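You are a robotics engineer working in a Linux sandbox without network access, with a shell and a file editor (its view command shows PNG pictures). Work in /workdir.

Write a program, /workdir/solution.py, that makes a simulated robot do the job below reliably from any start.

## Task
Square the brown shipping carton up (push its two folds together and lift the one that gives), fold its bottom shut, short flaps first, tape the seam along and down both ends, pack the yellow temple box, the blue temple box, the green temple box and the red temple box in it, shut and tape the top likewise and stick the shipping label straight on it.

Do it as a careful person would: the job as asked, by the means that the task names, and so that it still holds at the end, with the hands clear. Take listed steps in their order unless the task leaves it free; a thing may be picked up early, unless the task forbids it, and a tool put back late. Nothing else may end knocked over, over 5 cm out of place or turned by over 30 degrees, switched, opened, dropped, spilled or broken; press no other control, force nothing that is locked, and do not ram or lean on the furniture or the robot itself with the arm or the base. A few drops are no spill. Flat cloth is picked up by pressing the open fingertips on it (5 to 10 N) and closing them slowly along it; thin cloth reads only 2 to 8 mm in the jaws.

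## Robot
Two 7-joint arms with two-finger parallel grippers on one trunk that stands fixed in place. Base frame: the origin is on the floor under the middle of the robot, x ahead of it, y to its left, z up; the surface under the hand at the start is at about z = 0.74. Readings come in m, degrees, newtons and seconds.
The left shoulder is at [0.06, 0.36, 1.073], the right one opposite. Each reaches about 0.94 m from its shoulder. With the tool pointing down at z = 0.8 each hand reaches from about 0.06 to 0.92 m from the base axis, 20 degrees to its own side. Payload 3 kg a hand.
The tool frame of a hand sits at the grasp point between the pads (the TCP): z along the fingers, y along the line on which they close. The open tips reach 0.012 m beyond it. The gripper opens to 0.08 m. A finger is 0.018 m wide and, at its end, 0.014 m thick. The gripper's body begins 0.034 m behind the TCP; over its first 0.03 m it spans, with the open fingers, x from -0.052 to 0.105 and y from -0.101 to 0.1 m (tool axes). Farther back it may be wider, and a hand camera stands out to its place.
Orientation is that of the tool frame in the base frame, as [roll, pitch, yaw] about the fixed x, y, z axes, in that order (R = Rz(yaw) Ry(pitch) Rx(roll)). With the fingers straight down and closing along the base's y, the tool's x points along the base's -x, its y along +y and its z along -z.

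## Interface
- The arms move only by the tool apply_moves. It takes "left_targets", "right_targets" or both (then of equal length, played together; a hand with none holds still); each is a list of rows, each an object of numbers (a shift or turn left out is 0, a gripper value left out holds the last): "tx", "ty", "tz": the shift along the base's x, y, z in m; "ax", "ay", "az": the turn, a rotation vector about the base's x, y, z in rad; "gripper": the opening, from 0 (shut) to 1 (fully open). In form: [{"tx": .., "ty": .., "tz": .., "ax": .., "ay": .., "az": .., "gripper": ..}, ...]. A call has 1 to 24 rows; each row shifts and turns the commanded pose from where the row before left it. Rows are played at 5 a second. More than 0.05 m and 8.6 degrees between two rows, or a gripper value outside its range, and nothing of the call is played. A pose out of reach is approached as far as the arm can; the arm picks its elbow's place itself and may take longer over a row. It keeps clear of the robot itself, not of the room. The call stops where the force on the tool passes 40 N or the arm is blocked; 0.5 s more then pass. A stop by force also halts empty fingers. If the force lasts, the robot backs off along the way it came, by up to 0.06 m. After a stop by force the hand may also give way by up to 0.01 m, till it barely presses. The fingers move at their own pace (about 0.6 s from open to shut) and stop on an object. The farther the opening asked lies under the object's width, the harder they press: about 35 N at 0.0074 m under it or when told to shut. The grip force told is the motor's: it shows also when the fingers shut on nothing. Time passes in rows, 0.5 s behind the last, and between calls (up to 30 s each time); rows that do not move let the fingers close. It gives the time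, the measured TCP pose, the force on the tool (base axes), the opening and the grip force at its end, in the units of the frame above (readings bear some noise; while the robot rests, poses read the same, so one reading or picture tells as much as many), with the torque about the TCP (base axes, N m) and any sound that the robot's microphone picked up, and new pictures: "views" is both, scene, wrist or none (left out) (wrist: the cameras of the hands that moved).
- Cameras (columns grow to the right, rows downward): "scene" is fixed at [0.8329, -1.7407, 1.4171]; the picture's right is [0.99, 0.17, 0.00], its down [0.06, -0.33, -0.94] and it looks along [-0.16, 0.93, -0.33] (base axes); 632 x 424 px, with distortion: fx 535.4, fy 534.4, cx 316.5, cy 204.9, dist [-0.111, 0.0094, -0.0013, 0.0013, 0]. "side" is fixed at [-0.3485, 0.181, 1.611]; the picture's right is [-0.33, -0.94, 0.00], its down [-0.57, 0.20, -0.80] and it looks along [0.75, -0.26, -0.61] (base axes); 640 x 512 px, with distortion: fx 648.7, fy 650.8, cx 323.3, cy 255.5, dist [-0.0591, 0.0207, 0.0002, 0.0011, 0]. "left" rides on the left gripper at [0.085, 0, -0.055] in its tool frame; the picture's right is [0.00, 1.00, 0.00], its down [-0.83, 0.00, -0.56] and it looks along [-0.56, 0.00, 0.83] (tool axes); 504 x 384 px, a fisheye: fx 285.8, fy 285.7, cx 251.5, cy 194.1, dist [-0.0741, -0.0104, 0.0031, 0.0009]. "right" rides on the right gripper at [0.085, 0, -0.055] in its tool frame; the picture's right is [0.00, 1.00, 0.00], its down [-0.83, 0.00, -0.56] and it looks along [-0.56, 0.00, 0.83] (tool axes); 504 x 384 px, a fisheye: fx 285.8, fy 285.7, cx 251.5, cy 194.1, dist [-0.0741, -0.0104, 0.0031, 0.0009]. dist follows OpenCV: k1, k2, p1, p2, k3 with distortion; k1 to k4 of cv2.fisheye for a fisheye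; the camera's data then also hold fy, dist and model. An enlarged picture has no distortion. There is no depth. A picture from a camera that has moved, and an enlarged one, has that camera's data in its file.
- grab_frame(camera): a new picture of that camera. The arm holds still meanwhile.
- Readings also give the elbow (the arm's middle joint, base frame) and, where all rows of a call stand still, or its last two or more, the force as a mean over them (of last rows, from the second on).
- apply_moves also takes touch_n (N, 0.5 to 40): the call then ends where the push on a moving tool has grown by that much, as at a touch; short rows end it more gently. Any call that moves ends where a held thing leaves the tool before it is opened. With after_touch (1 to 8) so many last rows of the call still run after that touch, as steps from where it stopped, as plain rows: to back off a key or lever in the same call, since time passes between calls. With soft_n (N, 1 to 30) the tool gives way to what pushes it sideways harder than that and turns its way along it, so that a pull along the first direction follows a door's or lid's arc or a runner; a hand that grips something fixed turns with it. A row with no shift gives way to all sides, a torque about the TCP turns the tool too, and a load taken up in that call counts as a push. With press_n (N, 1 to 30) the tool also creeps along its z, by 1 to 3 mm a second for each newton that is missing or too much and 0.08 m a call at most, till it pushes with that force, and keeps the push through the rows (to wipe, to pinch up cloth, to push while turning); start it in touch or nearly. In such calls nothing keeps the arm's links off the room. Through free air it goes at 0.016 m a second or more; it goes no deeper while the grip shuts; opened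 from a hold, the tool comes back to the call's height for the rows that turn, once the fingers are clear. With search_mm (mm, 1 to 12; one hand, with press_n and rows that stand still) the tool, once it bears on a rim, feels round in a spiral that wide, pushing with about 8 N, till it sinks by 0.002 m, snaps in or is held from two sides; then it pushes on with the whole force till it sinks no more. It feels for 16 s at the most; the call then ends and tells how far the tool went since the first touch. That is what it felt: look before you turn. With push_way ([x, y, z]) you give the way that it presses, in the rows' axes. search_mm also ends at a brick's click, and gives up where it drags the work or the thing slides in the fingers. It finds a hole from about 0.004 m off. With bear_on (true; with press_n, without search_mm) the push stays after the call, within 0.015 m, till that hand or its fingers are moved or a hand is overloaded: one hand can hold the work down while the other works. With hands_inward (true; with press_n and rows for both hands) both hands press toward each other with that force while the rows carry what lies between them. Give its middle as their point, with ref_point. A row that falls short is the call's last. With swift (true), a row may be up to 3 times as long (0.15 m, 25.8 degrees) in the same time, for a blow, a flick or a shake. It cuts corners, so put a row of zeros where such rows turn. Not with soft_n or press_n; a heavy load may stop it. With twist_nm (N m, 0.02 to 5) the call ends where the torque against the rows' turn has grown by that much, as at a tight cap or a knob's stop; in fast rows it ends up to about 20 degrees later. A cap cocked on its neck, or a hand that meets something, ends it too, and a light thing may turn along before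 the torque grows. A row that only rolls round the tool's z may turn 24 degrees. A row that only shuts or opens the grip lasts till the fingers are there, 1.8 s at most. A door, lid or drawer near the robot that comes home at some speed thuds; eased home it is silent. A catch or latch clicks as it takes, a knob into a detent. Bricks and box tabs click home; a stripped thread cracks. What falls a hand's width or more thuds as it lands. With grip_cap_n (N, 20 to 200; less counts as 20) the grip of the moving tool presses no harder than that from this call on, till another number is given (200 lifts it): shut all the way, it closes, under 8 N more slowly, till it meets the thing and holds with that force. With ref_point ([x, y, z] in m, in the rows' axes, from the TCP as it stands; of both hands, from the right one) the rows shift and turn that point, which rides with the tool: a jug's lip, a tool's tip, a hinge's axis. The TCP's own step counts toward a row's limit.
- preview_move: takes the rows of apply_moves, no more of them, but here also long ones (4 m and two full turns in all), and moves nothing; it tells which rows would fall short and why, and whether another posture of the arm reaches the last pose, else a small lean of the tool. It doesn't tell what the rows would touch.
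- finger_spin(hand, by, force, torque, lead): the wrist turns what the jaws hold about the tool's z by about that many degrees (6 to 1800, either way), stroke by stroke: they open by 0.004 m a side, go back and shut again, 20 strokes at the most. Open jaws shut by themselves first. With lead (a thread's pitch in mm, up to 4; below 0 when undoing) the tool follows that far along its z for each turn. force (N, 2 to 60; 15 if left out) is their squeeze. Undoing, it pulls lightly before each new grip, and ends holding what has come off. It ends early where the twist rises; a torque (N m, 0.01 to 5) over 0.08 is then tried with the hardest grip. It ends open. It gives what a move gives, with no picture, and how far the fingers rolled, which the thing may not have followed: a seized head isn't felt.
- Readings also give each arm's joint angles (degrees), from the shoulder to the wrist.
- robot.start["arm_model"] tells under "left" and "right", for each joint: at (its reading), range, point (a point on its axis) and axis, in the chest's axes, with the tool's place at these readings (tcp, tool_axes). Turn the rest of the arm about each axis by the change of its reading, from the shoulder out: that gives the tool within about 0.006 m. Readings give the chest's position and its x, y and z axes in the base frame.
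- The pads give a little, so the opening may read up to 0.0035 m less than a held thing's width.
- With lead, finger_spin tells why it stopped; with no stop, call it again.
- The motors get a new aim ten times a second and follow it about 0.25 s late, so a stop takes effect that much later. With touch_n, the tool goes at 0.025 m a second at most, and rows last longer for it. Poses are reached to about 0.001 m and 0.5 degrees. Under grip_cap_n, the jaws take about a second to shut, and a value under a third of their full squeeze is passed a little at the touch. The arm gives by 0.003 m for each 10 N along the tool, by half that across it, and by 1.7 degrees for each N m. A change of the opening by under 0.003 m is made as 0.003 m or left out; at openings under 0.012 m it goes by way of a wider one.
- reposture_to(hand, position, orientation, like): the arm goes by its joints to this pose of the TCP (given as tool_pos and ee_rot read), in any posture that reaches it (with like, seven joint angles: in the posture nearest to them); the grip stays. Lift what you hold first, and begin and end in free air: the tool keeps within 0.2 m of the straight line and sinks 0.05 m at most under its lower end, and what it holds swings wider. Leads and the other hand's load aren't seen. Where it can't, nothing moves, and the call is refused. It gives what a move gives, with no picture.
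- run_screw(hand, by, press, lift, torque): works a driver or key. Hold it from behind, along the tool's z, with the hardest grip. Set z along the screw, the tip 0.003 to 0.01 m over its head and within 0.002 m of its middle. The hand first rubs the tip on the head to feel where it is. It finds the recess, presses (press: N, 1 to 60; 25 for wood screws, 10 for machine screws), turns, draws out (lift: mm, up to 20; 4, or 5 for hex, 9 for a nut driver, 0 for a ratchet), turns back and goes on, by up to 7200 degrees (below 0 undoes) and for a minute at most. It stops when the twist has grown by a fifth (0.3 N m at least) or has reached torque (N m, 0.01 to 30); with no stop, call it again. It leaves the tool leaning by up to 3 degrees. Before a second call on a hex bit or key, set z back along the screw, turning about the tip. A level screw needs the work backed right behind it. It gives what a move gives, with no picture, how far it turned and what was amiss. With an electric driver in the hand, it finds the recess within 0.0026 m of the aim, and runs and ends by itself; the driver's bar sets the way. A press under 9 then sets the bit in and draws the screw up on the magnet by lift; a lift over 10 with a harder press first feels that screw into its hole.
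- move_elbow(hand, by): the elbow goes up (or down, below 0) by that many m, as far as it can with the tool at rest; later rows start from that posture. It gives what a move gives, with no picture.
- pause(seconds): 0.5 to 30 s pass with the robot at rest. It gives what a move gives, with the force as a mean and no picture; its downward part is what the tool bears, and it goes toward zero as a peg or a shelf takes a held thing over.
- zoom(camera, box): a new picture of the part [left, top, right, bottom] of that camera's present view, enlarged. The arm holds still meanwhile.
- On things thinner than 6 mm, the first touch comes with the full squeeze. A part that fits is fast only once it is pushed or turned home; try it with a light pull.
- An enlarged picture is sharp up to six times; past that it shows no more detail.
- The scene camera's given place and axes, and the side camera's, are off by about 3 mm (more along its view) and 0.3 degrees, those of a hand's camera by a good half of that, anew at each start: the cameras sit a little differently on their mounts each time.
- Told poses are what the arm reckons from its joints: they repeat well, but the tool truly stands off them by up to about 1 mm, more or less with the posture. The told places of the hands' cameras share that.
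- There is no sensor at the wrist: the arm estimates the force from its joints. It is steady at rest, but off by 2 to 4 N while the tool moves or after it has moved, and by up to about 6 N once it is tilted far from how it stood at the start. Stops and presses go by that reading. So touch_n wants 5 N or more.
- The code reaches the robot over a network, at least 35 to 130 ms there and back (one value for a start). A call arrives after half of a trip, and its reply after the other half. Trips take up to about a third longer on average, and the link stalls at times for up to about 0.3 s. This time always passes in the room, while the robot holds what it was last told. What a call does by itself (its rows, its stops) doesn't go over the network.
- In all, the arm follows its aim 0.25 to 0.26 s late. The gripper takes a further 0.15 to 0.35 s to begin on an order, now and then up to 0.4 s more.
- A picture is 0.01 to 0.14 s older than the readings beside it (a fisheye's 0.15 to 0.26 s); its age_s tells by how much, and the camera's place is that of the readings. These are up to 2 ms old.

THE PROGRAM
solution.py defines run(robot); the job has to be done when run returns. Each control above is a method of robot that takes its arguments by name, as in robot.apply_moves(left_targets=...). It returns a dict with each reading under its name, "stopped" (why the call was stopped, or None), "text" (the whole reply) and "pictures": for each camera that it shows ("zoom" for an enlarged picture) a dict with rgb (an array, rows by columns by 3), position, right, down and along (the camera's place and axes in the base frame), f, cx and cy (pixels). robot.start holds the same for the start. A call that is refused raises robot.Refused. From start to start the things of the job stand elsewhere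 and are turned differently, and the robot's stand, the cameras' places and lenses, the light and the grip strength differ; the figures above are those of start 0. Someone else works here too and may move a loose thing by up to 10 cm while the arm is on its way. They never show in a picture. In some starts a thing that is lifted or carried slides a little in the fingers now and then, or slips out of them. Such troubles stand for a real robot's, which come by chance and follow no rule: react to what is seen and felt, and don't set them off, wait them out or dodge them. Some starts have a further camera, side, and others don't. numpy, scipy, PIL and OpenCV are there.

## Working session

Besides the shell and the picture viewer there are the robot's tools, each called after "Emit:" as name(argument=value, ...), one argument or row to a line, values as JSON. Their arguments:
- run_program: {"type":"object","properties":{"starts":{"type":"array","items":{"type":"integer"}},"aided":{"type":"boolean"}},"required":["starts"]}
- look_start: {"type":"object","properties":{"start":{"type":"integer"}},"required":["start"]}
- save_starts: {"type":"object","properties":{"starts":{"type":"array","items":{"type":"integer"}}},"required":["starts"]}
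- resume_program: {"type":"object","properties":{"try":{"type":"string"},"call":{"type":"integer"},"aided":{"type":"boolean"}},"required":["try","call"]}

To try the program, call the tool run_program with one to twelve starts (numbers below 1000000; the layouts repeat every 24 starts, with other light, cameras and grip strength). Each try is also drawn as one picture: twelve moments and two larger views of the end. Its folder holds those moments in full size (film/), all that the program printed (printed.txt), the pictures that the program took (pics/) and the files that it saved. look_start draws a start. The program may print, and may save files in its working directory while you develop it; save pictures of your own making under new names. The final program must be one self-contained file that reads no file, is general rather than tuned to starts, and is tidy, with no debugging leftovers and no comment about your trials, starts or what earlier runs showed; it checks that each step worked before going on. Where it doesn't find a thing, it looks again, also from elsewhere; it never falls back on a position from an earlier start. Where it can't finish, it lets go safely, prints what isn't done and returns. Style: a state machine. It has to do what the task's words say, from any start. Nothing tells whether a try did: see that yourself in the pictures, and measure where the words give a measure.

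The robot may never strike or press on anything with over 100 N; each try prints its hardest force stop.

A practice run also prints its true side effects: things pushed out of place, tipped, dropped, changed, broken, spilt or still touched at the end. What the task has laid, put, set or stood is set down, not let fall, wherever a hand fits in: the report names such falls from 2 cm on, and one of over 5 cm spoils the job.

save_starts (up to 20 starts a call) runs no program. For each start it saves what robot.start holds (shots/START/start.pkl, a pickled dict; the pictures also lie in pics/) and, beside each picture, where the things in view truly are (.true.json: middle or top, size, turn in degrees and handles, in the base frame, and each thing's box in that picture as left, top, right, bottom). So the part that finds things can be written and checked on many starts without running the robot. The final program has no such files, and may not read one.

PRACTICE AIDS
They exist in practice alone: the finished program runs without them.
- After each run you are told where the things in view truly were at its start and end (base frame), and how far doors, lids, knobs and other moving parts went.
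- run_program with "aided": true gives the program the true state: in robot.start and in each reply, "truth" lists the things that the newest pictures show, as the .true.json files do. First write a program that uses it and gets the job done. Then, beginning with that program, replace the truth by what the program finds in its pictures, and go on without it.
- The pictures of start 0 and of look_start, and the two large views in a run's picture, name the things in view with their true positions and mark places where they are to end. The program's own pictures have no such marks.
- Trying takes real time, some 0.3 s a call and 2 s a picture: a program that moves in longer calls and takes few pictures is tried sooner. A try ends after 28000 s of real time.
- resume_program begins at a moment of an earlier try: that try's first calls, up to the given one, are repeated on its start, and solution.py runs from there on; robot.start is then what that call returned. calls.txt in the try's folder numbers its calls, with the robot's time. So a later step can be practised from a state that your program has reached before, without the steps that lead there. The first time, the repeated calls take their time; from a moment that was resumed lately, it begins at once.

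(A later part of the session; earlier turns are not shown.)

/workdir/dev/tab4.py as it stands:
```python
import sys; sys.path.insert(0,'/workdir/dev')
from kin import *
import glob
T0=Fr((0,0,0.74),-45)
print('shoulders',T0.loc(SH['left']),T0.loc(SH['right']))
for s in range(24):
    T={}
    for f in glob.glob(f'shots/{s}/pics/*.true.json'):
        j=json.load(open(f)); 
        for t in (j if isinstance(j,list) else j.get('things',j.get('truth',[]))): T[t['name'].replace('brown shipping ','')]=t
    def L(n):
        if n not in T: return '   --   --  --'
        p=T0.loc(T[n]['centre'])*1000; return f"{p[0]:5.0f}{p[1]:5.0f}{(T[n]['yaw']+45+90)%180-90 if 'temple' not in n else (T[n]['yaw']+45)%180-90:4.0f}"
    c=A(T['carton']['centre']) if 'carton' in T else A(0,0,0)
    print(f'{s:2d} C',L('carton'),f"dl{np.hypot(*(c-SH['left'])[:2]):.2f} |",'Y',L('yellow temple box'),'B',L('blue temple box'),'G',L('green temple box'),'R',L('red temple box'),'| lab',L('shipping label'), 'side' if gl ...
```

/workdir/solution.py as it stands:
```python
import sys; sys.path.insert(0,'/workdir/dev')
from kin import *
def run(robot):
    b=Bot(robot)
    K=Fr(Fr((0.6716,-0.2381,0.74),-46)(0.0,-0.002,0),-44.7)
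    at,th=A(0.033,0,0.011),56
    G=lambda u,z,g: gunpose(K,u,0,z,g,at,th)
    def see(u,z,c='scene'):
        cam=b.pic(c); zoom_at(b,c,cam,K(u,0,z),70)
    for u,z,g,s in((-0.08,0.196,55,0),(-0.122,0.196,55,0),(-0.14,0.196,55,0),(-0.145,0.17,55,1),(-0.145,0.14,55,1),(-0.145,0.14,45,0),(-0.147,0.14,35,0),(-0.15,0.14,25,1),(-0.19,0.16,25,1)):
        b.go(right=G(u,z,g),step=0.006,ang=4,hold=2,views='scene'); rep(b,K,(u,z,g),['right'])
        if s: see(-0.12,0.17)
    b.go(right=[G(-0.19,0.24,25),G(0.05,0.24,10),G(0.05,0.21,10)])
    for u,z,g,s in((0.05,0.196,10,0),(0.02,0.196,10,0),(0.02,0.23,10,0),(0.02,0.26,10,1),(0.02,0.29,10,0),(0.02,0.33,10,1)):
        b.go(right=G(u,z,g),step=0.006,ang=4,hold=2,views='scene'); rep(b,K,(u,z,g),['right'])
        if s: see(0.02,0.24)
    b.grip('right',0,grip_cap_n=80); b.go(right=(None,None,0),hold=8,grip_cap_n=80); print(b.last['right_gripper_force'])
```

```bash
cd /workdir; for r in 018 019 020 021 025; do echo "=== $r"; cat runs/${r}_start3/solution.py; cat runs/${r}_start3/printed.txt | cut -c1-220; done
```

```text
=== 018
import sys; sys.path.insert(0,'/workdir/dev')
from kin import *
def run(robot):
    b=Bot(robot)
    F=Fr((0.645,-0.168,0.74),-45)
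    RL=F.R@down(0); RR=F.R@rot([1,0,0],25)@down(90)
    v=-0.01
    off=(0.009,0,0.012)
    b.go(left=(F(-0.14,v,0.12),RL,0),right=(F(0.32,v-0.03,0.12),RR,0))
    b.go(left=tip(F(-0.146,v,0.000),RL,off),right=tip(F(0.315,v,0.002),RR,off),step=0.025)
    b.go(left=tip(F(-0.141,v,0.000),RL,off))
    b.go(right=tip(F(0.295,v,0.002),RR,off),step=0.002,touch_n=5); rep(b,F)
    u0=F.loc(b.pose('right')[0])[0]
    def arc(a,du=0,dz=0):
        t=np.radians(a); return F(u0-0.17*(1-np.cos(t))-0.001+du+max(0,0.043-0.054/np.tan(t)),v,0.002+0.17*(np.sin(t)-0.035)+dz)
    b.go(right=[tip(arc(a),RR,off) for a in (5,10,20,30,45)],step=0.01,views='scene'); rep(b,F,45)
    if b.truth['carton left wall']['now']<30: return
    b.go(right=[tip(arc(a),RR,off) for a in (52,58,65,70)],step=0.01,views='scene'); rep(b,F,70)
    b.go(right=[tip(arc(a),RR,off) for a in (75,)],step=0.01,views='scene'); rep(b,F,75)
    b.go(right=[tip(arc(a,0.03-max(0,0.043-0.054/np.tan(np.radians(a)))),RR,off) for a in (60,45,35,25)]+[tip(arc(25,0.04,0.05),RR,off)],step=0.02,views='scene'); rep(b,F,'back')
    al=b.truth['carton left wall']['now']; du=F.loc(b.truth['carton']['centre'])[0]
    z=0.006+0.17*np.sin(np.radians(al)); u=du+0.115
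    def RP(p): return F.R@rot((1,0,0),-p)@tool((0,1,0),x=(-1,0,0))
    b.go(left=[(F(-0.14,v,0.1),RL),(F(-0.2,0,0.25),RL)],right=[(F(0.3,-0.05,0.2),RR),(F(0.25,-0.15,0.22),RR)])
    b.repo('right',F(u,-0.2,z+0.05),RP(30),like=[-50,25,35,134,95,36,-60]); print(b.joints('right'))
    b.go(right=[(F(u,-0.17,z+0.02),RP(30),0.7),(F(u,-0.122,z),RP(30))],step=0.02,views='scene'); rep(b,F,'at')
    b.go(right=(F(u,-0.122,z+0.01),RP(30),0),hold=5,views='scene'); rep(b,F,'grip')
    for t in(15,30,45,60,75,90):
        s=np.radians(t); pv=0.138-0.186*t/90
        b.go(right=(F(u,pv-0.26*np.cos(s)+z*np.sin(s),0.26*np.sin(s)+z*np.cos(s)+0.015),RP(max(30,t))),views='scene'); rep(b,F,t,['right'])
    b.go(right=(b.cmd['right'][0]-Z*0.016,None),step=0.005,views='scene'); rep(b,F,'down')
    b.grip('right',0.5,views='scene'); rep(b,F,'open')
    b.go(right=(b.cmd['right'][0]+Z*0.06,None),views='both'); rep(b,F,'up'); print(b.joints('right'))
    for t in b.last['truth']:
        if 'carton' in t['name']: print(t['name'][15:],{k:(F.loc(x).round(3).tolist() if k in('centre','pivot','top') else x) for k,x in t.items() if k in('centre','pivot','now','top')})
 t=8.4 C[-4 -0 2] y0 t0 Lw2 Rw2 |l[-133 -10 12] F[-0 1 -2] w0|r[299 -8 17] F[1 -0 0] w0 STOP stopped in row 10 (right hand): the force on the tool changed by as much as
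45 t=11.8 C[-5 -1 2] y0 t0 Lw45 Rw45 |l[-135 -10 12] F[-7 0 -1] w0|r[250 -7 132] F[4 -2 2] w0
70 t=13.9 C[8 -1 5] y0 t1 Lw64 Rw64 |l[-135 -10 18] F[-16 -1 11] w0 ERR7|r[214 -9 172] F[13 0 0] w0 ERR5
75 t=14.9 C[15 -1 4] y0 t1 Lw70 Rw70 |l[-134 -9 20] F[-17 -1 14] w0 ERR8|r[204 -9 177] F[10 0 0] w0 ERR5
back t=18.1 C[-2 1 2] y0 t0 Lw14 Rw14 |l[-133 -10 12] F[0 0 -2] w0|r[321 -6 132] F[-1 -3 0] w0
[-40.9  24.4  27.  135.9 103.6  41.9 -69. ]
at t=26.2 C[-2 1 2] y0 t0 Lw14 Rw14 |l[-201 0 250] F[-0 -1 -1] w0|r[113 -123 46] F[0 -1 -2] w56
grip t=28.0 C[-6 1 16] y0 t7 Kb-12 Lw2 Rw2 |l[-201 0 250] F[-0 -1 -2] w0|r[113 -123 57] F[1 1 -2] w6
15 t=29.7 C[-6 -23 54] y0 t24 Kb-5 Lw4 Rw4 |r[113 -132 128] F[1 0 -2] w3
30 t=30.7 C[5 -43 63] y0 t28 Kb-2 Lw22 Rw22 |r[112 -126 185] F[0 -0 -1] w3
45 t=31.7 C[5 -57 93] y0 t43 Kb-2 Lw21 Rw21 |r[113 -106 232] F[0 -2 -1] w3
60 t=32.7 C[6 -66 116] y0 t59 Kb-2 Lw22 Rw22 |r[113 -75 263] F[-0 -1 1] w3
75 t=33.7 C[8 -73 132] y0 t73 Lw24 Rw24 |r[113 -40 278] F[1 -2 -3] w3
90 t=34.7 C[8 -71 142] y0 t88 Lw24 Rw24 |r[113 -1 275] F[1 -1 -0] w3
down t=36.1 C[6 -68 137] y0 t90 Lw22 Rw22 |l[-201 -0 251] F[0 1 -3] w0|r[113 -0 266] F[1 -1 15] w3 ERR8
open t=38.3 C[6 -68 136] y0 t90 Lw22 Rw22 |l[-201 0 250] F[0 1 -3] w0|r[113 -0 266] F[1 -1 2] w40 ERR8
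up t=39.3 C[6 -68 136] y0 t90 Lw22 Rw22 |l[-201 0 250] F[0 1 -3] w0|r[112 -1 318] F[1 -1 1] w40
[-4.4 23.5 16.6 89.3 -6.5 68.3 58.5]
carton {'centre': [0.006, -0.068, 0.136]}
carton inside {'top': [0.006, 0.018, 0.181]}
carton back bottom flap {'centre': [0.163, -0.001, 0.23], 'pivot': [0.163, 0.0, 0.187], 'now': 0.2}
carton right bottom flap {'centre': [0.205, -0.037, 0.226], 'pivot': [0.204, -0.036, 0.183], 'now': -0.2}
carton front bottom flap {'centre': [0.006, -0.068, 0.23], 'pivot': [0.006, -0.068, 0.187], 'now': 0.0}
carton left bottom flap {'centre': [-0.036, -0.032, 0.226], 'pivot': [-0.036, -0.032, 0.183], 'now': 0.0}
carton back wall {'centre': [0.163, 0.0, 0.136], 'pivot': [0.283, -0.003, 0.136], 'now': 157.9}
carton left wall {'centre': [-0.036, -0.032, 0.136], 'pivot': [0.043, -0.002, 0.136], 'now': 22.1}
carton right wall {'centre': [0.205, -0.037, 0.136], 'pivot': [0.126, -0.066, 0.136], 'now': 22.1}
carton left top flap {'centre': [-0.037, -0.031, 0.047], 'pivot': [-0.036, -0.032, 0.09], 'now': -1.2}
carton back top flap {'centre': [0.163, 0.0, 0.043], 'pivot': [0.163, 0.0, 0.086], 'now': -0.4}
=== 019
import sys; sys.path.insert(0,'/workdir/dev')
from kin import *
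def run(robot):
    b=Bot(robot)
    F=Fr((0.645,-0.168,0.74),-45)
    C=A(0.0845,-0.0345)
    def P(a,z,g=None,h=1):
        d=A(np.cos(np.radians(a)),np.sin(np.radians(a))); c=C+h*(A(0.12,0)-0.025*d)
        return (F(c[0],c[1],z),F.R@down(a),g)
    def both(As,z,g=None,**k): return b.go(left=[P(a,z,g,-1) for a in As],right=[P(a,z,g,1) for a in As],views='scene',**k)
    b.go(right=(F(0.2,-0.03,0.34),None))
    both([22],0.33,0.35); rep(b,F); print(b.joints('left'),b.joints('right'))
    both([22],0.256,step=0.02); rep(b,F)
    both([22],0.256,0); rep(b,F,'grip')
    both([22],0.266); rep(b,F,'lift')
    for As in([35,50],[65,80,90],[105,120],[130,138],[141],[125,110,100,90]):
        both(As,0.266,ang=6); rep(b,F,As[-1])
    print(b.joints('left'),b.joints('right'))
    both([90],0.2555); rep(b,F,'down')
    both([90],0.2555,0.4); rep(b,F,'open')
    both([90],0.33); rep(b,F,'up')
 t=42.7 C[6 -68 136] y0 t90 Lw22 Rw22 |l[-25 -24 325] F[0 -0 -3] w28 ERR14|r[182 -44 330] F[1 -1 -0] w28
[ 36.5  46.4  14.   50.8 -10.1  84.   23. ] [-10.6  25.4  16.8  84.7  -7.8  71.2  30.1]
 t=44.1 C[6 -68 136] y0 t90 Lw22 Rw22 |l[-25 -23 251] F[-1 -1 -2] w28 ERR14|r[182 -43 256] F[1 -0 2] w28
grip t=45.3 C[4 -65 137] y-1 t90 Lw22 Rw22 |l[-25 -23 251] F[-1 -1 -2] w3 ERR14|r[182 -43 256] F[1 -1 1] w3
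lift t=46.1 C[4 -66 147] y0 t90 Lw22 Rw22 |l[-25 -24 261] F[0 -0 -3] w3 ERR13|r[182 -43 265] F[-0 -1 1] w3
50 t=48.0 C[27 -96 147] y-2 t90 Lw51 Rw51 |l[-31 -14 261] F[2 -2 -2] w3 ERR13|r[189 -53 266] F[-2 -0 0] w3
90 t=50.2 C[78 -116 147] y-3 t90 Lb-3 Lw92 Rb-2 Rw92 |l[-46 -8 261] F[6 -1 -4] w3 ERR11|r[204 -58 265] F[-4 1 0] w4
120 t=52.1 C[117 -105 147] y-4 t90 Lb-5 Lw124 Rb-5 Rw124 |l[-58 -12 262] F[9 -2 -2] w4 ERR11|r[214 -54 265] F[-9 2 0] w4
138 t=53.6 C[130 -95 146] y-3 t89 Lb-6 Lw135 Rb-7 Rw135 |l[-62 -20 263] F[16 -4 -2] w5 ERR9|r[217 -47 265] F[-15 2 0] w6 ERR7
141 t=54.4 C[130 -93 146] y-3 t89 Lb-6 Lw135 Rb-7 Rw135 |l[-63 -20 263] F[14 -4 -2] w6 ERR9|r[217 -46 265] F[-13 4 1] w7 ERR8
90 t=57.0 C[79 -115 146] y-3 t90 Lb-3 Lw93 Rb-2 Rw93 |l[-46 -8 262] F[4 -0 -2] w4 ERR12|r[203 -59 265] F[-6 0 1] w4
[ 70.8  47.6 -44.5  70.1  32.7  74.2  71.9] [-20.2  30.1  25.6  89.1 -13.9  64.  -36.9]
down t=57.8 C[78 -115 136] y-3 t90 Lb-2 Lw93 Rb-2 Rw93 |l[-46 -7 251] F[5 0 0] w4 ERR12|r[203 -59 255] F[-6 1 1] w4
open t=60.4 C[79 -116 136] y-3 t90 Lw93 Rw93 |l[-45 -7 252] F[1 -0 -0] w32 ERR11|r[202 -60 255] F[-0 -0 1] w32
up t=61.6 C[79 -116 136] y-3 t90 Lw93 Rw93 |l[-48 -8 325] F[-0 -2 -1] w32 ERR13|r[204 -59 330] F[1 -2 1] w32
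=== 020
import sys; sys.path.insert(0,'/workdir/dev')
from kin import *
def run(robot):
    b=Bot(robot)
    F=Fr((0.645,-0.168,0.74),-45); K=Fr(F(0.0795,-0.029,0),-48)
    b.go(left=(K(-0.2,0,0.36),K.R@down(0)))
    R=K.R@down(90); v=0.029
    def at(be,r=0.0845):
        t=np.radians(be)
        if be<=90: return tip(K(0.1215-r*np.sin(t)+0.008,v,0.183+r*np.cos(t)+0.002*np.sin(t)),R)
        r=0.063
        return tip(K(0.1215-r*np.sin(t)-0.0135,v,0.185+r*np.cos(t)),R)
    b.go(right=[tip(K(0.13,v,0.30),R)+(0,),tip(K(0.1295,v,0.275),R)],views='scene'); rep(b,K,'above',['right'])
    b.go(right=at(0),step=0.004,views='scene'); rep(b,K,0,['right'])
    for Bs in([8,16,24],[35,45],[55,65],[78,90],[100,110],[120,130],[138]):
        b.go(right=[at(x) for x in Bs],step=0.008,hold=2,views='scene'); rep(b,K,Bs[-1],['right'])
    b.pic('side')
    b.go(right=[at(x) for x in(120,100,90)]+[tip(K(0.045,v,0.23),R),tip(K(0.045,v,0.33),R)],step=0.02,views='both'); rep(b,K,'up',['right'])
above t=66.5 C[4 -87 136] y0 t90 Lw93 Rw93 |r[130 28 287] F[1 0 1] w0
0 t=67.5 C[4 -88 136] y1 t90 Lw92 Rw92 |r[130 28 281] F[2 -1 4] w0
24 t=69.7 C[-8 -89 136] y1 t90 Lw89 Rb17 Rw89 |r[97 28 277] F[3 -1 6] w0 ERR4
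45 t=71.7 C[-7 -89 138] y1 t90 Lw89 Rb40 Rw89 |r[69 28 261] F[1 1 8] w0 ERR5
65 t=73.5 C[-1 -91 136] y2 t90 Lw88 Rb63 Rw88 |r[53 28 235] F[-1 -1 6] w0
90 t=75.7 C[1 -91 136] y1 t90 Lw88 Rb89 Rw88 |r[45 28 199] F[-2 -1 4] w0
110 t=77.5 C[3 -91 136] y1 t90 Lw88 Rb107 Rw88 |r[49 28 178] F[-1 -1 4] w0
130 t=79.3 C[5 -92 136] y1 t90 Rb125 Rw87 |r[61 28 159] F[1 1 4] w0
138 t=80.7 C[6 -91 136] y1 t90 Rb132 Rw87 |r[67 28 152] F[-2 -1 5] w0
up t=84.8 C[6 -91 136] y1 t90 Lw88 Rb72 Rw88 |r[46 29 342] F[-0 -0 2] w0
=== 021
import sys; sys.path.insert(0,'/workdir/dev')
from kin import *
def run(robot):
    b=Bot(robot)
    F=Fr((0.645,-0.168,0.74),-45); K=Fr(F(0.0795,-0.029,0),-48); K=Fr(K(0.0075,-0.004,0),-47)
    b.go(left=(K(-0.38,0,0.33),K.R@down(0)))
    R=K.R@down(90); v=0.029
    def at(be,r=0.0845):
        t=np.radians(be)
        if be<=90: return tip(K(-(0.1215-r*np.sin(t)+0.008),v,0.183+r*np.cos(t)+0.002*np.sin(t)),R)
        r=0.058
        return tip(K(-(0.1215-r*np.sin(t)-0.0135),v,0.185+r*np.cos(t)),R)
    b.go(right=[tip(K(-0.13,v,0.30),R)+(0,),tip(K(-0.1295,v,0.275),R)],views='scene'); rep(b,K,'above',['right'])
    b.go(right=at(0),step=0.004,views='scene'); rep(b,K,0,['right'])
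    for Bs in([8,16,24,35,45],[55,65,78,90],[100,110,120,130],[138],[146]):
        b.go(right=[at(x) for x in Bs],step=0.008,hold=2,views='scene'); rep(b,K,Bs[-1],['right'])
    b.go(right=[at(x) for x in(120,100,90)]+[tip(K(-0.045,v,0.23),R),tip(K(-0.045,v,0.31),R)],step=0.02,views='both'); rep(b,K,'up',['right'])
    def lg(be,s,r=0.0845):
        t=np.radians(be); return tip(K(0,s*(0.087-r*np.sin(t)+0.004),0.187+r*np.cos(t)+0.002*np.sin(t)),R)
    b.go(right=[tip(K(0,-0.091,0.30),R),tip(K(0,-0.091,0.278),R)])
    for Bs in([0],[8,16],[24],[35],[45],[55,65],[78],[90],[96]):
        b.go(right=[lg(x,-1) for x in Bs],step=0.006,hold=2,views='scene'); rep(b,K,Bs[-1],['right'])
    b.go(right=[lg(x,-1,0.09) for x in(80,60,45,30,20)]+[tip(K(0,-0.05,0.32),R)],step=0.02,views='both'); rep(b,K,'up',['right'])
    b.pic('side')
above t=89.7 C[-3 -87 136] y0 t90 Lw88 Rb72 Rw88 |r[-129 28 288] F[1 0 2] w0
0 t=90.7 C[-3 -87 136] y0 t90 Lw88 Rb72 Rw88 |r[-129 29 281] F[1 -0 3] w0
45 t=93.9 C[-0 -85 138] y0 t90 Lb41 Lw88 Rb72 Rw88 |r[-69 28 260] F[3 -0 9] w0 ERR5
90 t=96.9 C[-8 -85 136] y0 t90 Lb89 Lw88 Rb72 Rw88 |r[-45 28 198] F[0 -2 4] w0
130 t=99.5 C[-17 -84 136] y1 t90 Lb121 Lw88 Rb82 |r[-63 28 162] F[1 2 6] w0
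138 t=100.9 C[-18 -84 136] y1 t90 Lb127 Lw88 Rb86 |r[-69 28 156] F[2 0 6] w0
146 t=102.3 C[-21 -84 136] y1 t90 Lb132 Lw88 Rb89 |r[-75 28 151] F[1 -2 5] w0
up t=105.3 C[-20 -85 136] y1 t90 Lb73 Lw88 Rb72 Rw88 |r[-46 27 322] F[1 -1 -1] w0
0 t=109.0 C[-20 -85 136] y1 t90 Lb73 Lw88 Rb72 Rw88 |r[-1 -91 285] F[3 -1 5] w0
16 t=111.0 C[-19 -72 136] y0 t90 Fb6 Ft-3 Lb73 Lw89 Rb72 Rw89 |r[-0 -69 285] F[3 -2 11] w0 ERR4
24 t=112.4 C[-20 -63 136] y0 t90 Fb8 Ft-8 Lb73 Lw90 Rb72 Rw90 |r[1 -58 284] F[1 -4 14] w0 ERR7
35 t=113.9 C[-19 -49 133] y0 t90 Fb8 Ft-18 Lb73 Lw90 Rb72 Rw90 |r[0 -43 281] F[-1 -5 23] w0 ERR11
45 t=115.5 C[-18 -39 133] y0 t90 Fb8 Ft-18 Lb73 Lw90 Rb72 Rw90 |r[1 -33 280] F[-1 -14 37] w0 ERR20
65 t=116.4 C[-18 -29 136] y1 t90 Fb3 Ft-7 Lb73 Lw88 Rb72 Rw88 |r[3 -31 285] F[5 -2 8] w1 STOP stopped in row 2 (right hand): the force on the tool passed its limit at 43
78 t=117.9 C[-16 -16 136] y1 t90 Ft-7 Lb73 Lw89 Rb72 Rw89 |r[4 -20 285] F[1 0 11] w0 STOP stopped in row 5 (right hand): the force on the tool passed its limit at 46
90 t=119.6 C[-14 -5 136] y1 t90 Ft-8 Lb73 Lw88 Rb72 Rw88 |r[5 -14 285] F[2 -0 10] w0 STOP stopped in row 6 (right hand): the force on the tool passed its limit at 46
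96 t=121.3 C[-13 -1 136] y1 t90 Ft-9 Lb73 Lw88 Rb72 Rw88 |r[7 -9 284] F[1 -0 9] w0 STOP stopped in row 6 (right hand): the force on the tool passed its limit at 51
up t=122.4 C[-13 4 135] y1 t90 Ft-12 Lb73 Lw88 Rb72 Rw88 |r[8 -4 284] F[-0 -1 11] w0 STOP stopped in row 3 (right hand): the force on the tool passed its limit at 46
=== 025
import sys; sys.path.insert(0,'/workdir/dev')
from kin import *
def run(robot):
    b=Bot(robot)
    K=Fr((0.6716,-0.2381,0.74),-46); K=Fr(K(-0.002,0,0),-46)
    R=K.R@down(90); v=-0.04; off=(0.009,0,0.012)
    b.go(right=[tip(K(0,v,0.31),R)+(1,),tip(K(0,v,0.225),R)],step=0.02)
    b.go(right=tip(K(0,v,0.181),R),step=0.007,views='scene'); rep(b,K,'hold',['right'])
    R2=K.R@pitched(0,55)
    b.go(left=[tip(K(-0.2,0.1,0.33),R2,off)+(0,),tip(K(-0.102,0.115,0.25),R2,off)],views='scene'); rep(b,K,'lround'); print(b.joints('left'))
    def far(be,r=0.058):
        t=np.radians(be); d=0.002
        return tip(K(-0.102,(0.087-r*np.sin(t)+d*np.cos(t)+0.0135),0.187+r*np.cos(t)+d*np.sin(t)),R2,off)
    for Ws in([far(0),far(10),far(20)],[far(30),far(45)],[far(60),far(75),far(90)],[tip(K(-0.102,0.0425,0.1845),R2,off)]):
        r=b.go(left=Ws,step=0.008,hold=2,views='scene'); rep(b,K,'far')
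        if r['stopped']: return
    if b.truth['carton back bottom flap']['now']<85: return
    b.go(right=tip(K(0,v,0.31),R),step=0.03,views='scene'); rep(b,K,'off')
    def lg(be,r=0.0845):
        t=np.radians(be); return tip(K(0.01,-(0.087-r*np.sin(t)+0.004),0.187+r*np.cos(t)+0.002*np.sin(t)),R)
    b.go(right=[tip(K(0.01,-0.091,0.31),R)+(0,),tip(K(0.01,-0.091,0.278),R)],hold=3)
    for Bs in([0,8,16,24,35],[45,55,65],[78,90]):
        r=b.go(right=[lg(x) for x in Bs],step=0.006,hold=2,views='scene'); rep(b,K,Bs[-1])
        if r['stopped']: return
    b.go(right=tip(K(0.01,0,0.186),R),step=0.003,hold=2,views='scene'); rep(b,K,'seam')
    RL=K.R@pitched(0,50)
    b.go(left=[tip(K(-0.102,0.04,0.215),RL,off),tip(K(-0.10,0,0.215),RL,off)+(0.6,)],hold=3,views='scene'); rep(b,K,'lup')
    b.go(left=tip(K(-0.10,0,0.1845),RL,off),step=0.006,hold=3,views='scene'); rep(b,K,'ldown')
    b.go(right=tip(K(0.01,0,0.26),R),views='both'); rep(b,K,'rup')
    b.go(right=[(K(0.25,-0.1,0.3),R,1),(A(0.80,-0.55,0.92),pitched(15,25))],views='wrist')
    h=A(0.906,-0.536,0.769); a=heading(55); c=heading(55+90)
    R=pitched(28,38)
    p=h-0.04*a+0.02*c; p[2]=0.772
    b.go(right=[(p+Z*0.06,R),(p,R)],views='wrist'); gun(b,'straddle')
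    p=p+0.08*heading(155)
    b.go(right=(p,R),step=0.015,views='wrist'); gun(b,'hook')
    p=p+0.02*heading(155)
    b.go(right=(p,R,0),step=0.004,hold=3,views='wrist'); gun(b,'grip')
    b.grip('right',1)
    b.go(right=(b.cmd['right'][0]+Z*0.1+heading(30)*0.06,pitched(30,15)),views='wrist'); t=findgun(b,p+heading(30)*0.05)
    h=A(t['handles'][0]); a=heading(t['yaw']); c=heading(t['yaw']+90)
    R=pitched(t['yaw'],45); p=h+0.034*a+Z*0.004
    b.go(right=[(p-R[:,2]*0.02+Z*0.07,R),(p,R)],step=0.02,views='wrist'); gun(b,'at')
    b.grip('right',0,views='wrist'); gun(b,'grip')
    b.go(right=(p+Z*0.1,R),step=0.02,hold=3,views='both'); gun(b,'lift')
    rep(b,K)
hold t=109.7 C[-1 -87 136] y0 t90 Lb93 Lw88 Rb93 Rw88 |r[1 -39 194] F[1 0 4] w80
lround t=113.6 C[-1 -87 136] y0 t90 Lb94 Lw88 Rb93 Rw88 |l[-108 115 264] F[-0 0 -2] w0|r[1 -40 193] F[1 1 4] w80
[ 68.3  35.2 -34.7  97.6 107.9  17.7 -96.7]
far t=115.8 C[2 -92 136] y1 t90 Kb8 Ft2 Lb93 Lw88 Rb93 Rw88 |l[-109 85 258] F[-2 4 2] w0|r[1 -41 194] F[2 -2 5] w80
far t=117.6 C[3 -103 136] y1 t90 Kb20 Kt-5 Fb7 Ft8 Lb93 Lw88 Rb93 Rw88 |l[-109 64 249] F[-1 5 9] w0 ERR7|r[1 -40 193] F[1 -2 3] w80
far t=119.8 C[2 -92 136] y1 t90 Kb85 Lb93 Lw88 Rb92 Rw88 |l[-108 43 206] F[-2 2 5] w0|r[1 -40 194] F[1 -0 5] w80
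far t=121.0 C[2 -92 136] y1 t90 Kb90 Lb93 Lw88 Rb92 Rw88 |l[-108 42 203] F[-3 3 6] w0 ERR5|r[1 -40 194] F[1 -0 5] w80
off t=123.3 C[2 -92 136] y1 t90 Kb90 Kt2 Lb90 Lw88 Rb90 Rw88 |l[-108 42 203] F[-3 2 6] w0 ERR5|r[0 -39 321] F[-0 -1 1] w80
35 t=128.3 C[2 -90 136] y2 t90 Kb90 Kt3 Fb32 Lb90 Lw88 Rb90 Rw88 |l[-108 43 203] F[-2 3 7] w0 ERR5|r[10 -42 273] F[-2 -2 9] w0
65 t=131.1 C[3 -92 136] y1 t90 Kb90 Fb63 Lb90 Lw88 Rb90 Rw88 |l[-109 41 203] F[-3 -0 7] w0 ERR5|r[9 -12 240] F[-2 0 7] w0
90 t=133.5 C[3 -94 136] y1 t90 Kb90 Fb89 Lb90 Lw88 Rb90 Rw88 |l[-108 41 203] F[-3 -0 7] w0 ERR5|r[10 -4 202] F[-0 2 5] w0
seam t=135.1 C[4 -89 136] y2 t90 Kb90 Kt3 Fb90 Lb90 Lw88 Rb90 Rw88 |l[-108 43 203] F[-2 4 7] w0 ERR4|r[11 1 201] F[0 -4 6] w0
lup t=136.9 C[4 -88 136] y2 t90 Kb90 Kt4 Fb90 Lb90 Lw88 Rb90 Rw88 |l[-105 0 230] F[-1 -0 -1] w48|r[11 1 201] F[0 -1 8] w0
ldown t=139.3 C[4 -88 136] y2 t90 Kb90 Kt4 Fb90 Lb90 Lw88 Rb90 Rw88 |l[-105 0 203] F[-1 -0 7] w48 ERR4|r[11 1 201] F[1 -1 7] w0
rup t=140.3 C[4 -88 136] y2 t90 Kb90 Kt4 Fb90 Lb90 Lw88 Rb90 Rw88 |l[-105 0 203] F[-1 -1 7] w48 ERR5|r[10 2 272] F[1 -1 1] w0
straddle 145.2 ([0.906, -0.536, 0.769], [0.945, -0.449, 0.769], 55.0, 0) F [-0.3 -0.1  0.2] M [-0.21, 0.08, -0.11] w 0.0799 0.0 err [ 0.001  0.    -0.   ] [-37.  74.  33.  64.   2.  24. -62.] None
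hook 146.9 ([0.863, -0.508, 0.769], [0.927, -0.438, 0.769], 37.0, 0) F [ 0.8 -1.1 -1. ] M [0.06, 0.11, -0.1] w 0.0799 0.0 err [0.001 0.001 0.   ] [-45.  63.  36.  93.   4.   9. -64.] None
grip 149.2 ([0.837, -0.483, 0.769], [0.911, -0.424, 0.769], 28.0, 0) F [ 1.  -1.6  2.9] M [0.02, 0.03, -0.24] w 0.0218 21.6 err [0.001 0.    0.   ] [-47.  61.  38.  98.   4.   6. -64.] None
gun 151.9 ([0.836, -0.483, 0.769], [0.911, -0.424, 0.769], 28.0, 0) F [-0.3 -2.1  1.3] M [0.1, 0.03, 0.02] w 0.0797 0.1 err [-0. -0. -0.] [-23.  51.  17.  77.  -4.  42. -40.] None
at 154.5 ([0.836, -0.483, 0.769], [0.911, -0.424, 0.769], 28.0, 0) F [ 0.5 -0.5 -1.4] M [-0.15, 0.01, -0.04] w 0.0797 0.0 err [ 0.003 -0.004  0.006] [-37.  72.  39.  76.   5.  10. -65.] None
grip 156.1 ([0.839, -0.486, 0.769], [0.913, -0.427, 0.769], 28.0, 0) F [ 2.8 -1.   6.8] M [0.02, 0.0, -0.11] w 0.022 22.2 err [ 0.002 -0.004  0.006] [-37.  72.  39.  76.   5.   9. -65.] None
lift 158.3 ([0.836, -0.483, 0.869], [0.909, -0.425, 0.85], 28.0, 11) F [ 1.6 -1.3 -3.5] M [-0.37, 0.59, -0.02] w 0.022 21.9 err [0.001 0.001 0.   ] [-39.  60.  39.  84.   6.  12. -60.] None
 t=158.3 C[1 -89 136] y1 t90 Kb90 Fb90 Lb90 Lw88 Rb90 Rw88 |l[-105 0 203] F[-2 -1 6] w48 ERR5|r[302 -18 133] F[2 0 -4] w22
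```

View /workdir/start0/pics/000_scene.png

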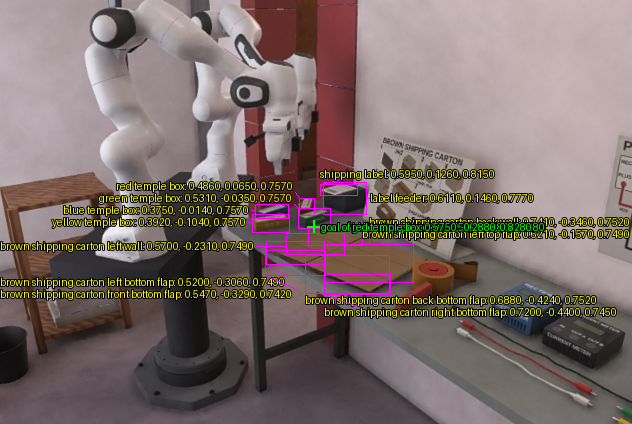

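View /workdir/start0/pics/000_side.png

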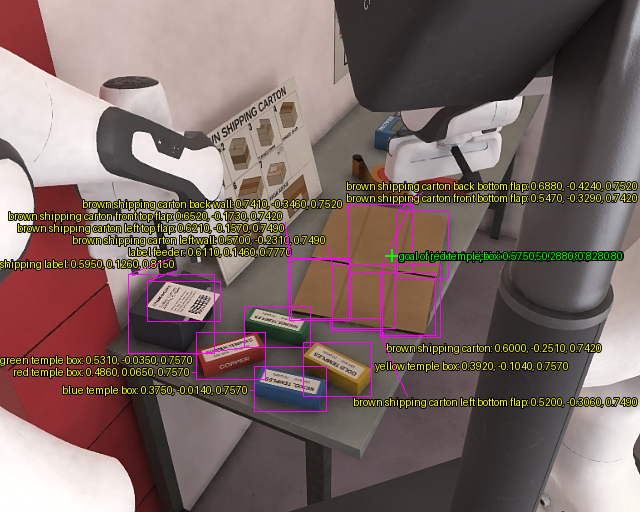

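```bash
cd /workdir; for r in 029; do echo "=== $r"; cat runs/${r}_start3/solution.py; cat runs/${r}_start3/printed.txt | cut -c1-200; done; cat dev/k2.py; python3 dev/tab4.py | cut -c1-200
```

```text
=== 029
import sys; sys.path.insert(0,'/workdir/dev')
from kin import *
def run(robot):
    b=Bot(robot)
    K=Fr(Fr((0.6716,-0.2381,0.74),-46)(0.0,-0.002,0),-44.7)
    at,th=A(0.033,0,0.011),56
    G=lambda u,z,g: gunpose(K,u,0,z,g,at,th)
    def see(u,z,c='scene'):
        cam=b.pic(c); zoom_at(b,c,cam,K(u,0,z),80)
    b.go(left=(b.cmd['left'][0]-Z*0.007,None),hold=2); rep(b,K,'press')
    for u,z in((0.119,0.135),(0.110,0.135),(0.104,0.135),(0.104,0.15),(0.104,0.165),(0.104,0.18),(0.104,0.188)):
        b.go(right=G(u,z,-15),step=0.004,hold=3,views='scene'); rep(b,K,(u,z),['right']); print(b.last['right_moment'])
    for u,z in((0.108,0.194),(0.10,0.196),(0.07,0.196)):
        b.go(right=G(u,z,-15),step=0.004,hold=3,views='scene'); rep(b,K,(u,z),['right'])
    b.go(right=[G(0.04,0.196,0),G(0.02,0.196,10)],step=0.006,hold=2,views='scene'); rep(b,K,'top'); see(0.1,0.17,'side')
    p,R=b.cmd['left']
    b.go(left=[(p+Z*0.02,R),(K(-0.35,0.15,0.40),R),(A(0.4,0.3,1.15),R)],views='scene'); rep(b,K,'leftoff')
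    for u,z,g in((0.02,0.196,35),(0.02,0.196,60),(-0.03,0.196,60),(-0.03,0.196,75),(-0.08,0.196,75)):
        b.go(right=G(u,z,g),step=0.006,ang=4,hold=2,views='scene'); rep(b,K,(u,z,g),['right']); print(b.joints('right'))
    see(-0.08,0.19)
press t=167.8 C[-3 -87 136] y-0 t90 Kb90 Fb90 Lb90 Lw88 Rb90 |l[-107 5 203] F[-3 -1 18] w48 ERR6|r[244 -10 316] F[1 -1 -5] w22
(0.119, 0.135) t=171.2 C[-3 -87 136] y-0 t90 Kb90 Fb90 Lb90 Lw88 Rb90 Rw88 |r[204 -11 323] F[4 -2 -4] w23
[-0.54, -0.61, -0.27]
(0.11, 0.135) t=173.0 C[-3 -87 136] y-0 t90 Kb90 Fb90 Lb90 Lw88 Rb90 Rw88 |r[195 -11 323] F[6 -2 -4] w24
[-0.5, -0.58, -0.11]
(0.104, 0.135) t=174.6 C[-3 -87 136] y-0 t90 Kb90 Fb90 Lb90 Lw88 Rb90 Rw88 |r[190 -11 323] F[5 -2 -4] w24
[-0.57, -0.62, -0.13]
(0.104, 0.15) <rip> t=176.6 C[-3 -87 136] y-0 t90 Kb90 Fb90 Lb90 Lw88 Rb90 |r[189 -10 337] F[6 -1 -4] w25
[-0.72, -0.39, -0.19]
(0.104, 0.165) <rip> t=178.6 C[-3 -87 136] y-0 t90 Kb90 Fb90 Lb90 Lw88 Rb90 |r[189 -11 352] F[4 -1 -6] w25
[-0.66, -0.59, -0.36]
(0.104, 0.18) t=180.6 C[-3 -87 136] y-0 t90 Kb90 Fb90 Lb90 Lw88 Rb90 |r[189 -11 367] F[4 -1 -5] w25
[-0.61, -0.5, -0.32]
(0.104, 0.188) <rip> t=182.2 C[-3 -87 136] y-0 t90 Kb90 Fb90 Lb90 Lw88 Rb90 |r[189 -11 375] F[6 -2 -5] w25
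[-0.49, -0.29, -0.12]
(0.108, 0.194) t=183.8 C[-3 -87 136] y-0 t90 Kb90 Fb90 Lb90 Lw88 Rb90 |r[191 -11 381] F[3 -0 -3] w25
(0.1, 0.196) t=185.6 C[-3 -87 136] y-0 t90 Kb90 Fb90 Lb90 Lw88 Rb90 |r[185 -11 383] F[6 -1 -3] w25
(0.07, 0.196) t=188.4 C[-4 -86 136] y-0 t90 Kb90 Fb90 Lb90 Lw88 Rb90 |r[156 -12 383] F[5 -3 -4] w29
top <rip, rip> t=194.7 C[-3 -87 136] y-0 t90 Kb90 Fb90 Lb90 Lw88 Rb90 |l[-107 5 203] F[-2 -0 18] w48 ERR6|r[16 -10 405] F[2 1 4] w22 ERR5
leftoff t=198.7 C[-4 -87 136] y-0 t90 Kb90 Fb90 Lb90 Lw88 Rb90 Rw88 |l[-572 193 406] F[-1 1 -1] w48 ERR4|r[17 -10 405] F[3 1 4] w22 ERR5
(0.02, 0.196, 35) t=202.7 C[-3 -88 136] y-0 t90 Kb90 Fb90 Lb90 Lw88 Rb90 Rw88 |r[-70 -10 382] F[2 1 4] w22
[-42.9 -18.9  63.1 140.8  30.    2.5 119.8]
(0.02, 0.196, 60) t=206.7 C[-4 -89 136] y-0 t90 Kb90 Fb90 Lb90 Lw88 Rb90 Rw88 |r[-139 -10 325] F[1 2 0] w22
[-62.8 -33.7 101.3 145.8  56.3 -24.1 106.8]
(-0.03, 0.196, 60) <rip, rip> t=209.5 C[-4 -89 136] y-0 t90 Kb90 Fb90 Lb90 Lw88 Rb90 |r[-189 -10 325] F[1 2 0] w22
[-51.9 -46.5  97.3 145.8  67.9 -14.  106.5]
(-0.03, 0.196, 75) t=212.3 C[-4 -89 136] y-0 t90 Kb90 Fb90 Lb90 Lw88 Rb90 |r[-216 -10 278] F[0 2 -0] w22
[-56.3 -63.1 111.3 143.4  78.1 -22.1 107.5]
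(-0.08, 0.196, 75) <rip> t=215.2 C[-4 -89 136] y-0 t90 Kb90 Fb90 Lb90 Lw88 Rb90 |r[-266 -9 279] F[-0 3 1] w22
[-53.1 -62.7 112.4 132.7 111.5 -24.5  74. ]
import sys; sys.path.insert(0,'/workdir/dev')
from kin import *
T0=Fr((0,0,0.74),-45)
def gp(K,u,z,g,th,side,a=0.034):
    Rg=gunR(K,g); return (K(u,0,z)+Rg@(A(a,0,0.005)-ROL),Rg@gripR(th,side))
def path(K,H,th,side,g0,g1):
    P=[(0.15,H-0.045,g0),(0.135,H-0.045,g0),(0.135,H,g0),(0.115,H+0.012,-20),(0.0,H+0.012,10),(-0.12,H+0.012,45),(-0.135,H,g1),(-0.135,H-0.06,g1),(-0.14,H-0.06,35)]
    return [gp(K,*p,th,side) for p in P]
if __name__=='__main__':
  for th,side in((27,-1),(30,1),(45,1),(56,1),(45,-1)):
    for uc,vc in((0.60,0.30),(0.66,0.30),(0.72,0.30),(0.66,0.21)):
      o=f'th{th} s{side} C({uc},{vc}) '
      for yaw in(-30,-45,-55,-65,-75):
        K=Fr(T0(uc,vc,0),yaw)
        gm=min([g for g in range(0,-75,-5) if all(len(Q:=iks('right',*gp(K,0.15,H-0.045,g,th,side)))and margin(Q).max()>6 for H in(0.189,0.107))] or [99])
        ms=[best_path('right',path(K,H,th,side,max(gm,-45) if gm<99 else 0,68))[0] for H in(0.189,0.107)]
        o+=f'| y{yaw} g{gm} m{ms[0]:.0f},{ms[1]:.0f} '
      print(o,flush=True)
shoulders [-0.2121  0.297   0.333 ] [ 0.297  -0.2121  0.333 ]
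 0 C   602  247  11 dl0.82 | Y   351  204  -9 B   275  255   9 G   400  351   7 R   298  390  49 | lab   332  510   7 side
 1 C   638  298  -9 dl0.85 | Y   445  173  10 B   335  154 -48 G   416  339 -54 R   313  305   3 | lab   418  460 -10 side
 2 C   575  337   0 dl0.79 | Y   393  276  -6 B   284  251  32 G   390  407   1 R   324  437   0 | lab   350  547   0 side
 3 C   575  337   0 dl0.79 | Y   390  257   2 B   310  257  -2 G   390  407   1 R   310  407  -2 | lab   350  547   0 side
 4 C   583  308  -6 dl0.80 | Y   409  211   1 B   287  231 -72 G   396  349  -6 R   324  349  10 | lab   379  492   3 side
 5 C   596  255   9 dl0.81 | Y   414  282   4 B   307  236  10 G   387  420 -25 R   280  429 -28 | lab   364  564  -3 side
 6 C    --   --  -- dl0.36 | Y   489  276   2 B   426  224   1 G   489  424 -22 R   375  383  -5 | lab   407  567   2 side
 7 C   575  337   0 dl0.79 | Y   390  257   2 B   296  270  47 G   390  407   1 R   310  407  -2 | lab   350  547   0 side
 8 C   625  287   0 dl0.84 | Y   440  206   2 B   332  203 -25 G   441  357   1 R   360  357  -2 | lab   400  497   0 side
 9 C   585  337 -14 dl0.80 | Y   403  201  11 B   319  192   7 G   390  348 -22 R   297  346  13 | lab   320  493 -12 side
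10 C   575  337   0 dl0.79 | Y   390  257   2 B   285  209  43 G   390  407   1 R   310  407  -2 | lab   350  547   0 side
11 C   600  249  10 dl0.81 | Y   417  232  -9 B   314  259 -24 G   375  402 -27 R   515  486 -72 | lab   332  556 -14 side
12 C   585  303  11 dl0.80 | Y   391  254  -5 B   289  227 -57 G   403  395  12 R   315  375   3 | lab   335  539  15 side
13 C   575  237   0 dl0.79 | Y   422  149   6 B   291  110 -82 G   390  307   1 R   310  307  -2 | lab   351  447   0 side
14 C   575  337   0 dl0.79 | Y   390  257   2 B   310  257  -2 G   390  407   1 R   270  431  23 | lab   350  547   0 side
15 C   575  337   0 dl0.79 | Y   390  257   2 B   296  225 -90 G   322  461 -75 R   304  346  -1 | lab   350  547   0 side
16 C   575  337   0 dl0.79 | Y   390  257   2 B   293  273  81 G   390  407   1 R   310  407  -2 | lab   350  547   0 side
17 C   575  337   0 dl0.79 | Y   390  257   2 B   310  257  -2 G   390  407   1 R   272  390 -10 | lab   350  547   0 side
18 C   575  337   0 dl0.79 | Y   393  242  31 B   310  257  -2 G   395  430  -8 R   272  386   2 | lab   350  547   0 side
19 C   575  337   0 dl0.79 | Y   390  257   2 B   287  231   2 G   390  407   1 R   267  407  13 | lab   350  547   0 side
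20 C   653  229  15 dl0.87 | Y   423  218 -11 B   338  362 -82 G   444  376  -1 R   325  210  -3 | lab   375  499  15 side
21 C   575  337   0 dl0.79 | Y   390  257   2 B   292  267  89 G   417  392  13 R   298  367  84 | lab   350  547   0 side
22 C   576  276  -2 dl0.79 | Y   392  250  -7 B   295  269  -5 G   385  388 -19 R   307  429   4 | lab   340  562  14 side
23 C   579  217  14 dl0.80 | Y   411  183   1 B   281  206  -4 G   410  338   4 R   289  375 -66 | lab   334  473  -2 side
```

```bash
cd /workdir; cat dev/mos.py; python3 dev/mos.py dev/m.png 4 400 shots/{0,1,4,5,6,8,9,11,12,13,20,23}/pics/000_right.png; ls shots/0/pics; cat shots/0/pics/000_right.json; nproc
```

```text
import sys, cv2, numpy as np
def mos(files, out, cols=3, w=632):
    ims=[]
    for f in files:
        im=cv2.imread(f)
        if im is None: im=np.zeros((100,100,3),np.uint8)
        s=w/im.shape[1]
        im=cv2.resize(im,None,fx=s,fy=s,interpolation=cv2.INTER_AREA if s<1 else cv2.INTER_CUBIC)
        cv2.putText(im,'/'.join(f.split('/')[-3:]),(3,14),0,0.45,(0,255,255),1)
        ims.append(im)
    h=max(i.shape[0] for i in ims)
    rows=(len(ims)+cols-1)//cols
    M=np.zeros((rows*h,cols*w+2,3),np.uint8)
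    for k,i in enumerate(ims):
        M[(k//cols)*h:(k//cols)*h+i.shape[0],(k%cols)*w:(k%cols)*w+i.shape[1]]=i
    cv2.imwrite(out,M)
if __name__=='__main__':
    mos(sys.argv[4:],sys.argv[1],int(sys.argv[2]),int(sys.argv[3]))
000_left.json
000_left.png
000_left.true.json
000_right.json
000_right.png
000_right.true.json
000_scene.json
000_scene.png
000_scene.true.json
000_side.json
000_side.png
000_side.true.json
{"position": [0.4079, -0.3281, 1.0788], "right": [-0.0004, 1.0, 0.0001], "down": [0.8269, 0.0002, 0.5624], "along": [0.5624, 0.0002, -0.8269], "f": 285.8, "cx": 251.5, "cy": 194.1, "fy": 285.7, "dist": [-0.0741, -0.0104, 0.0031, 0.0009], "model": "fisheye", "age_s": 0.185}2
```

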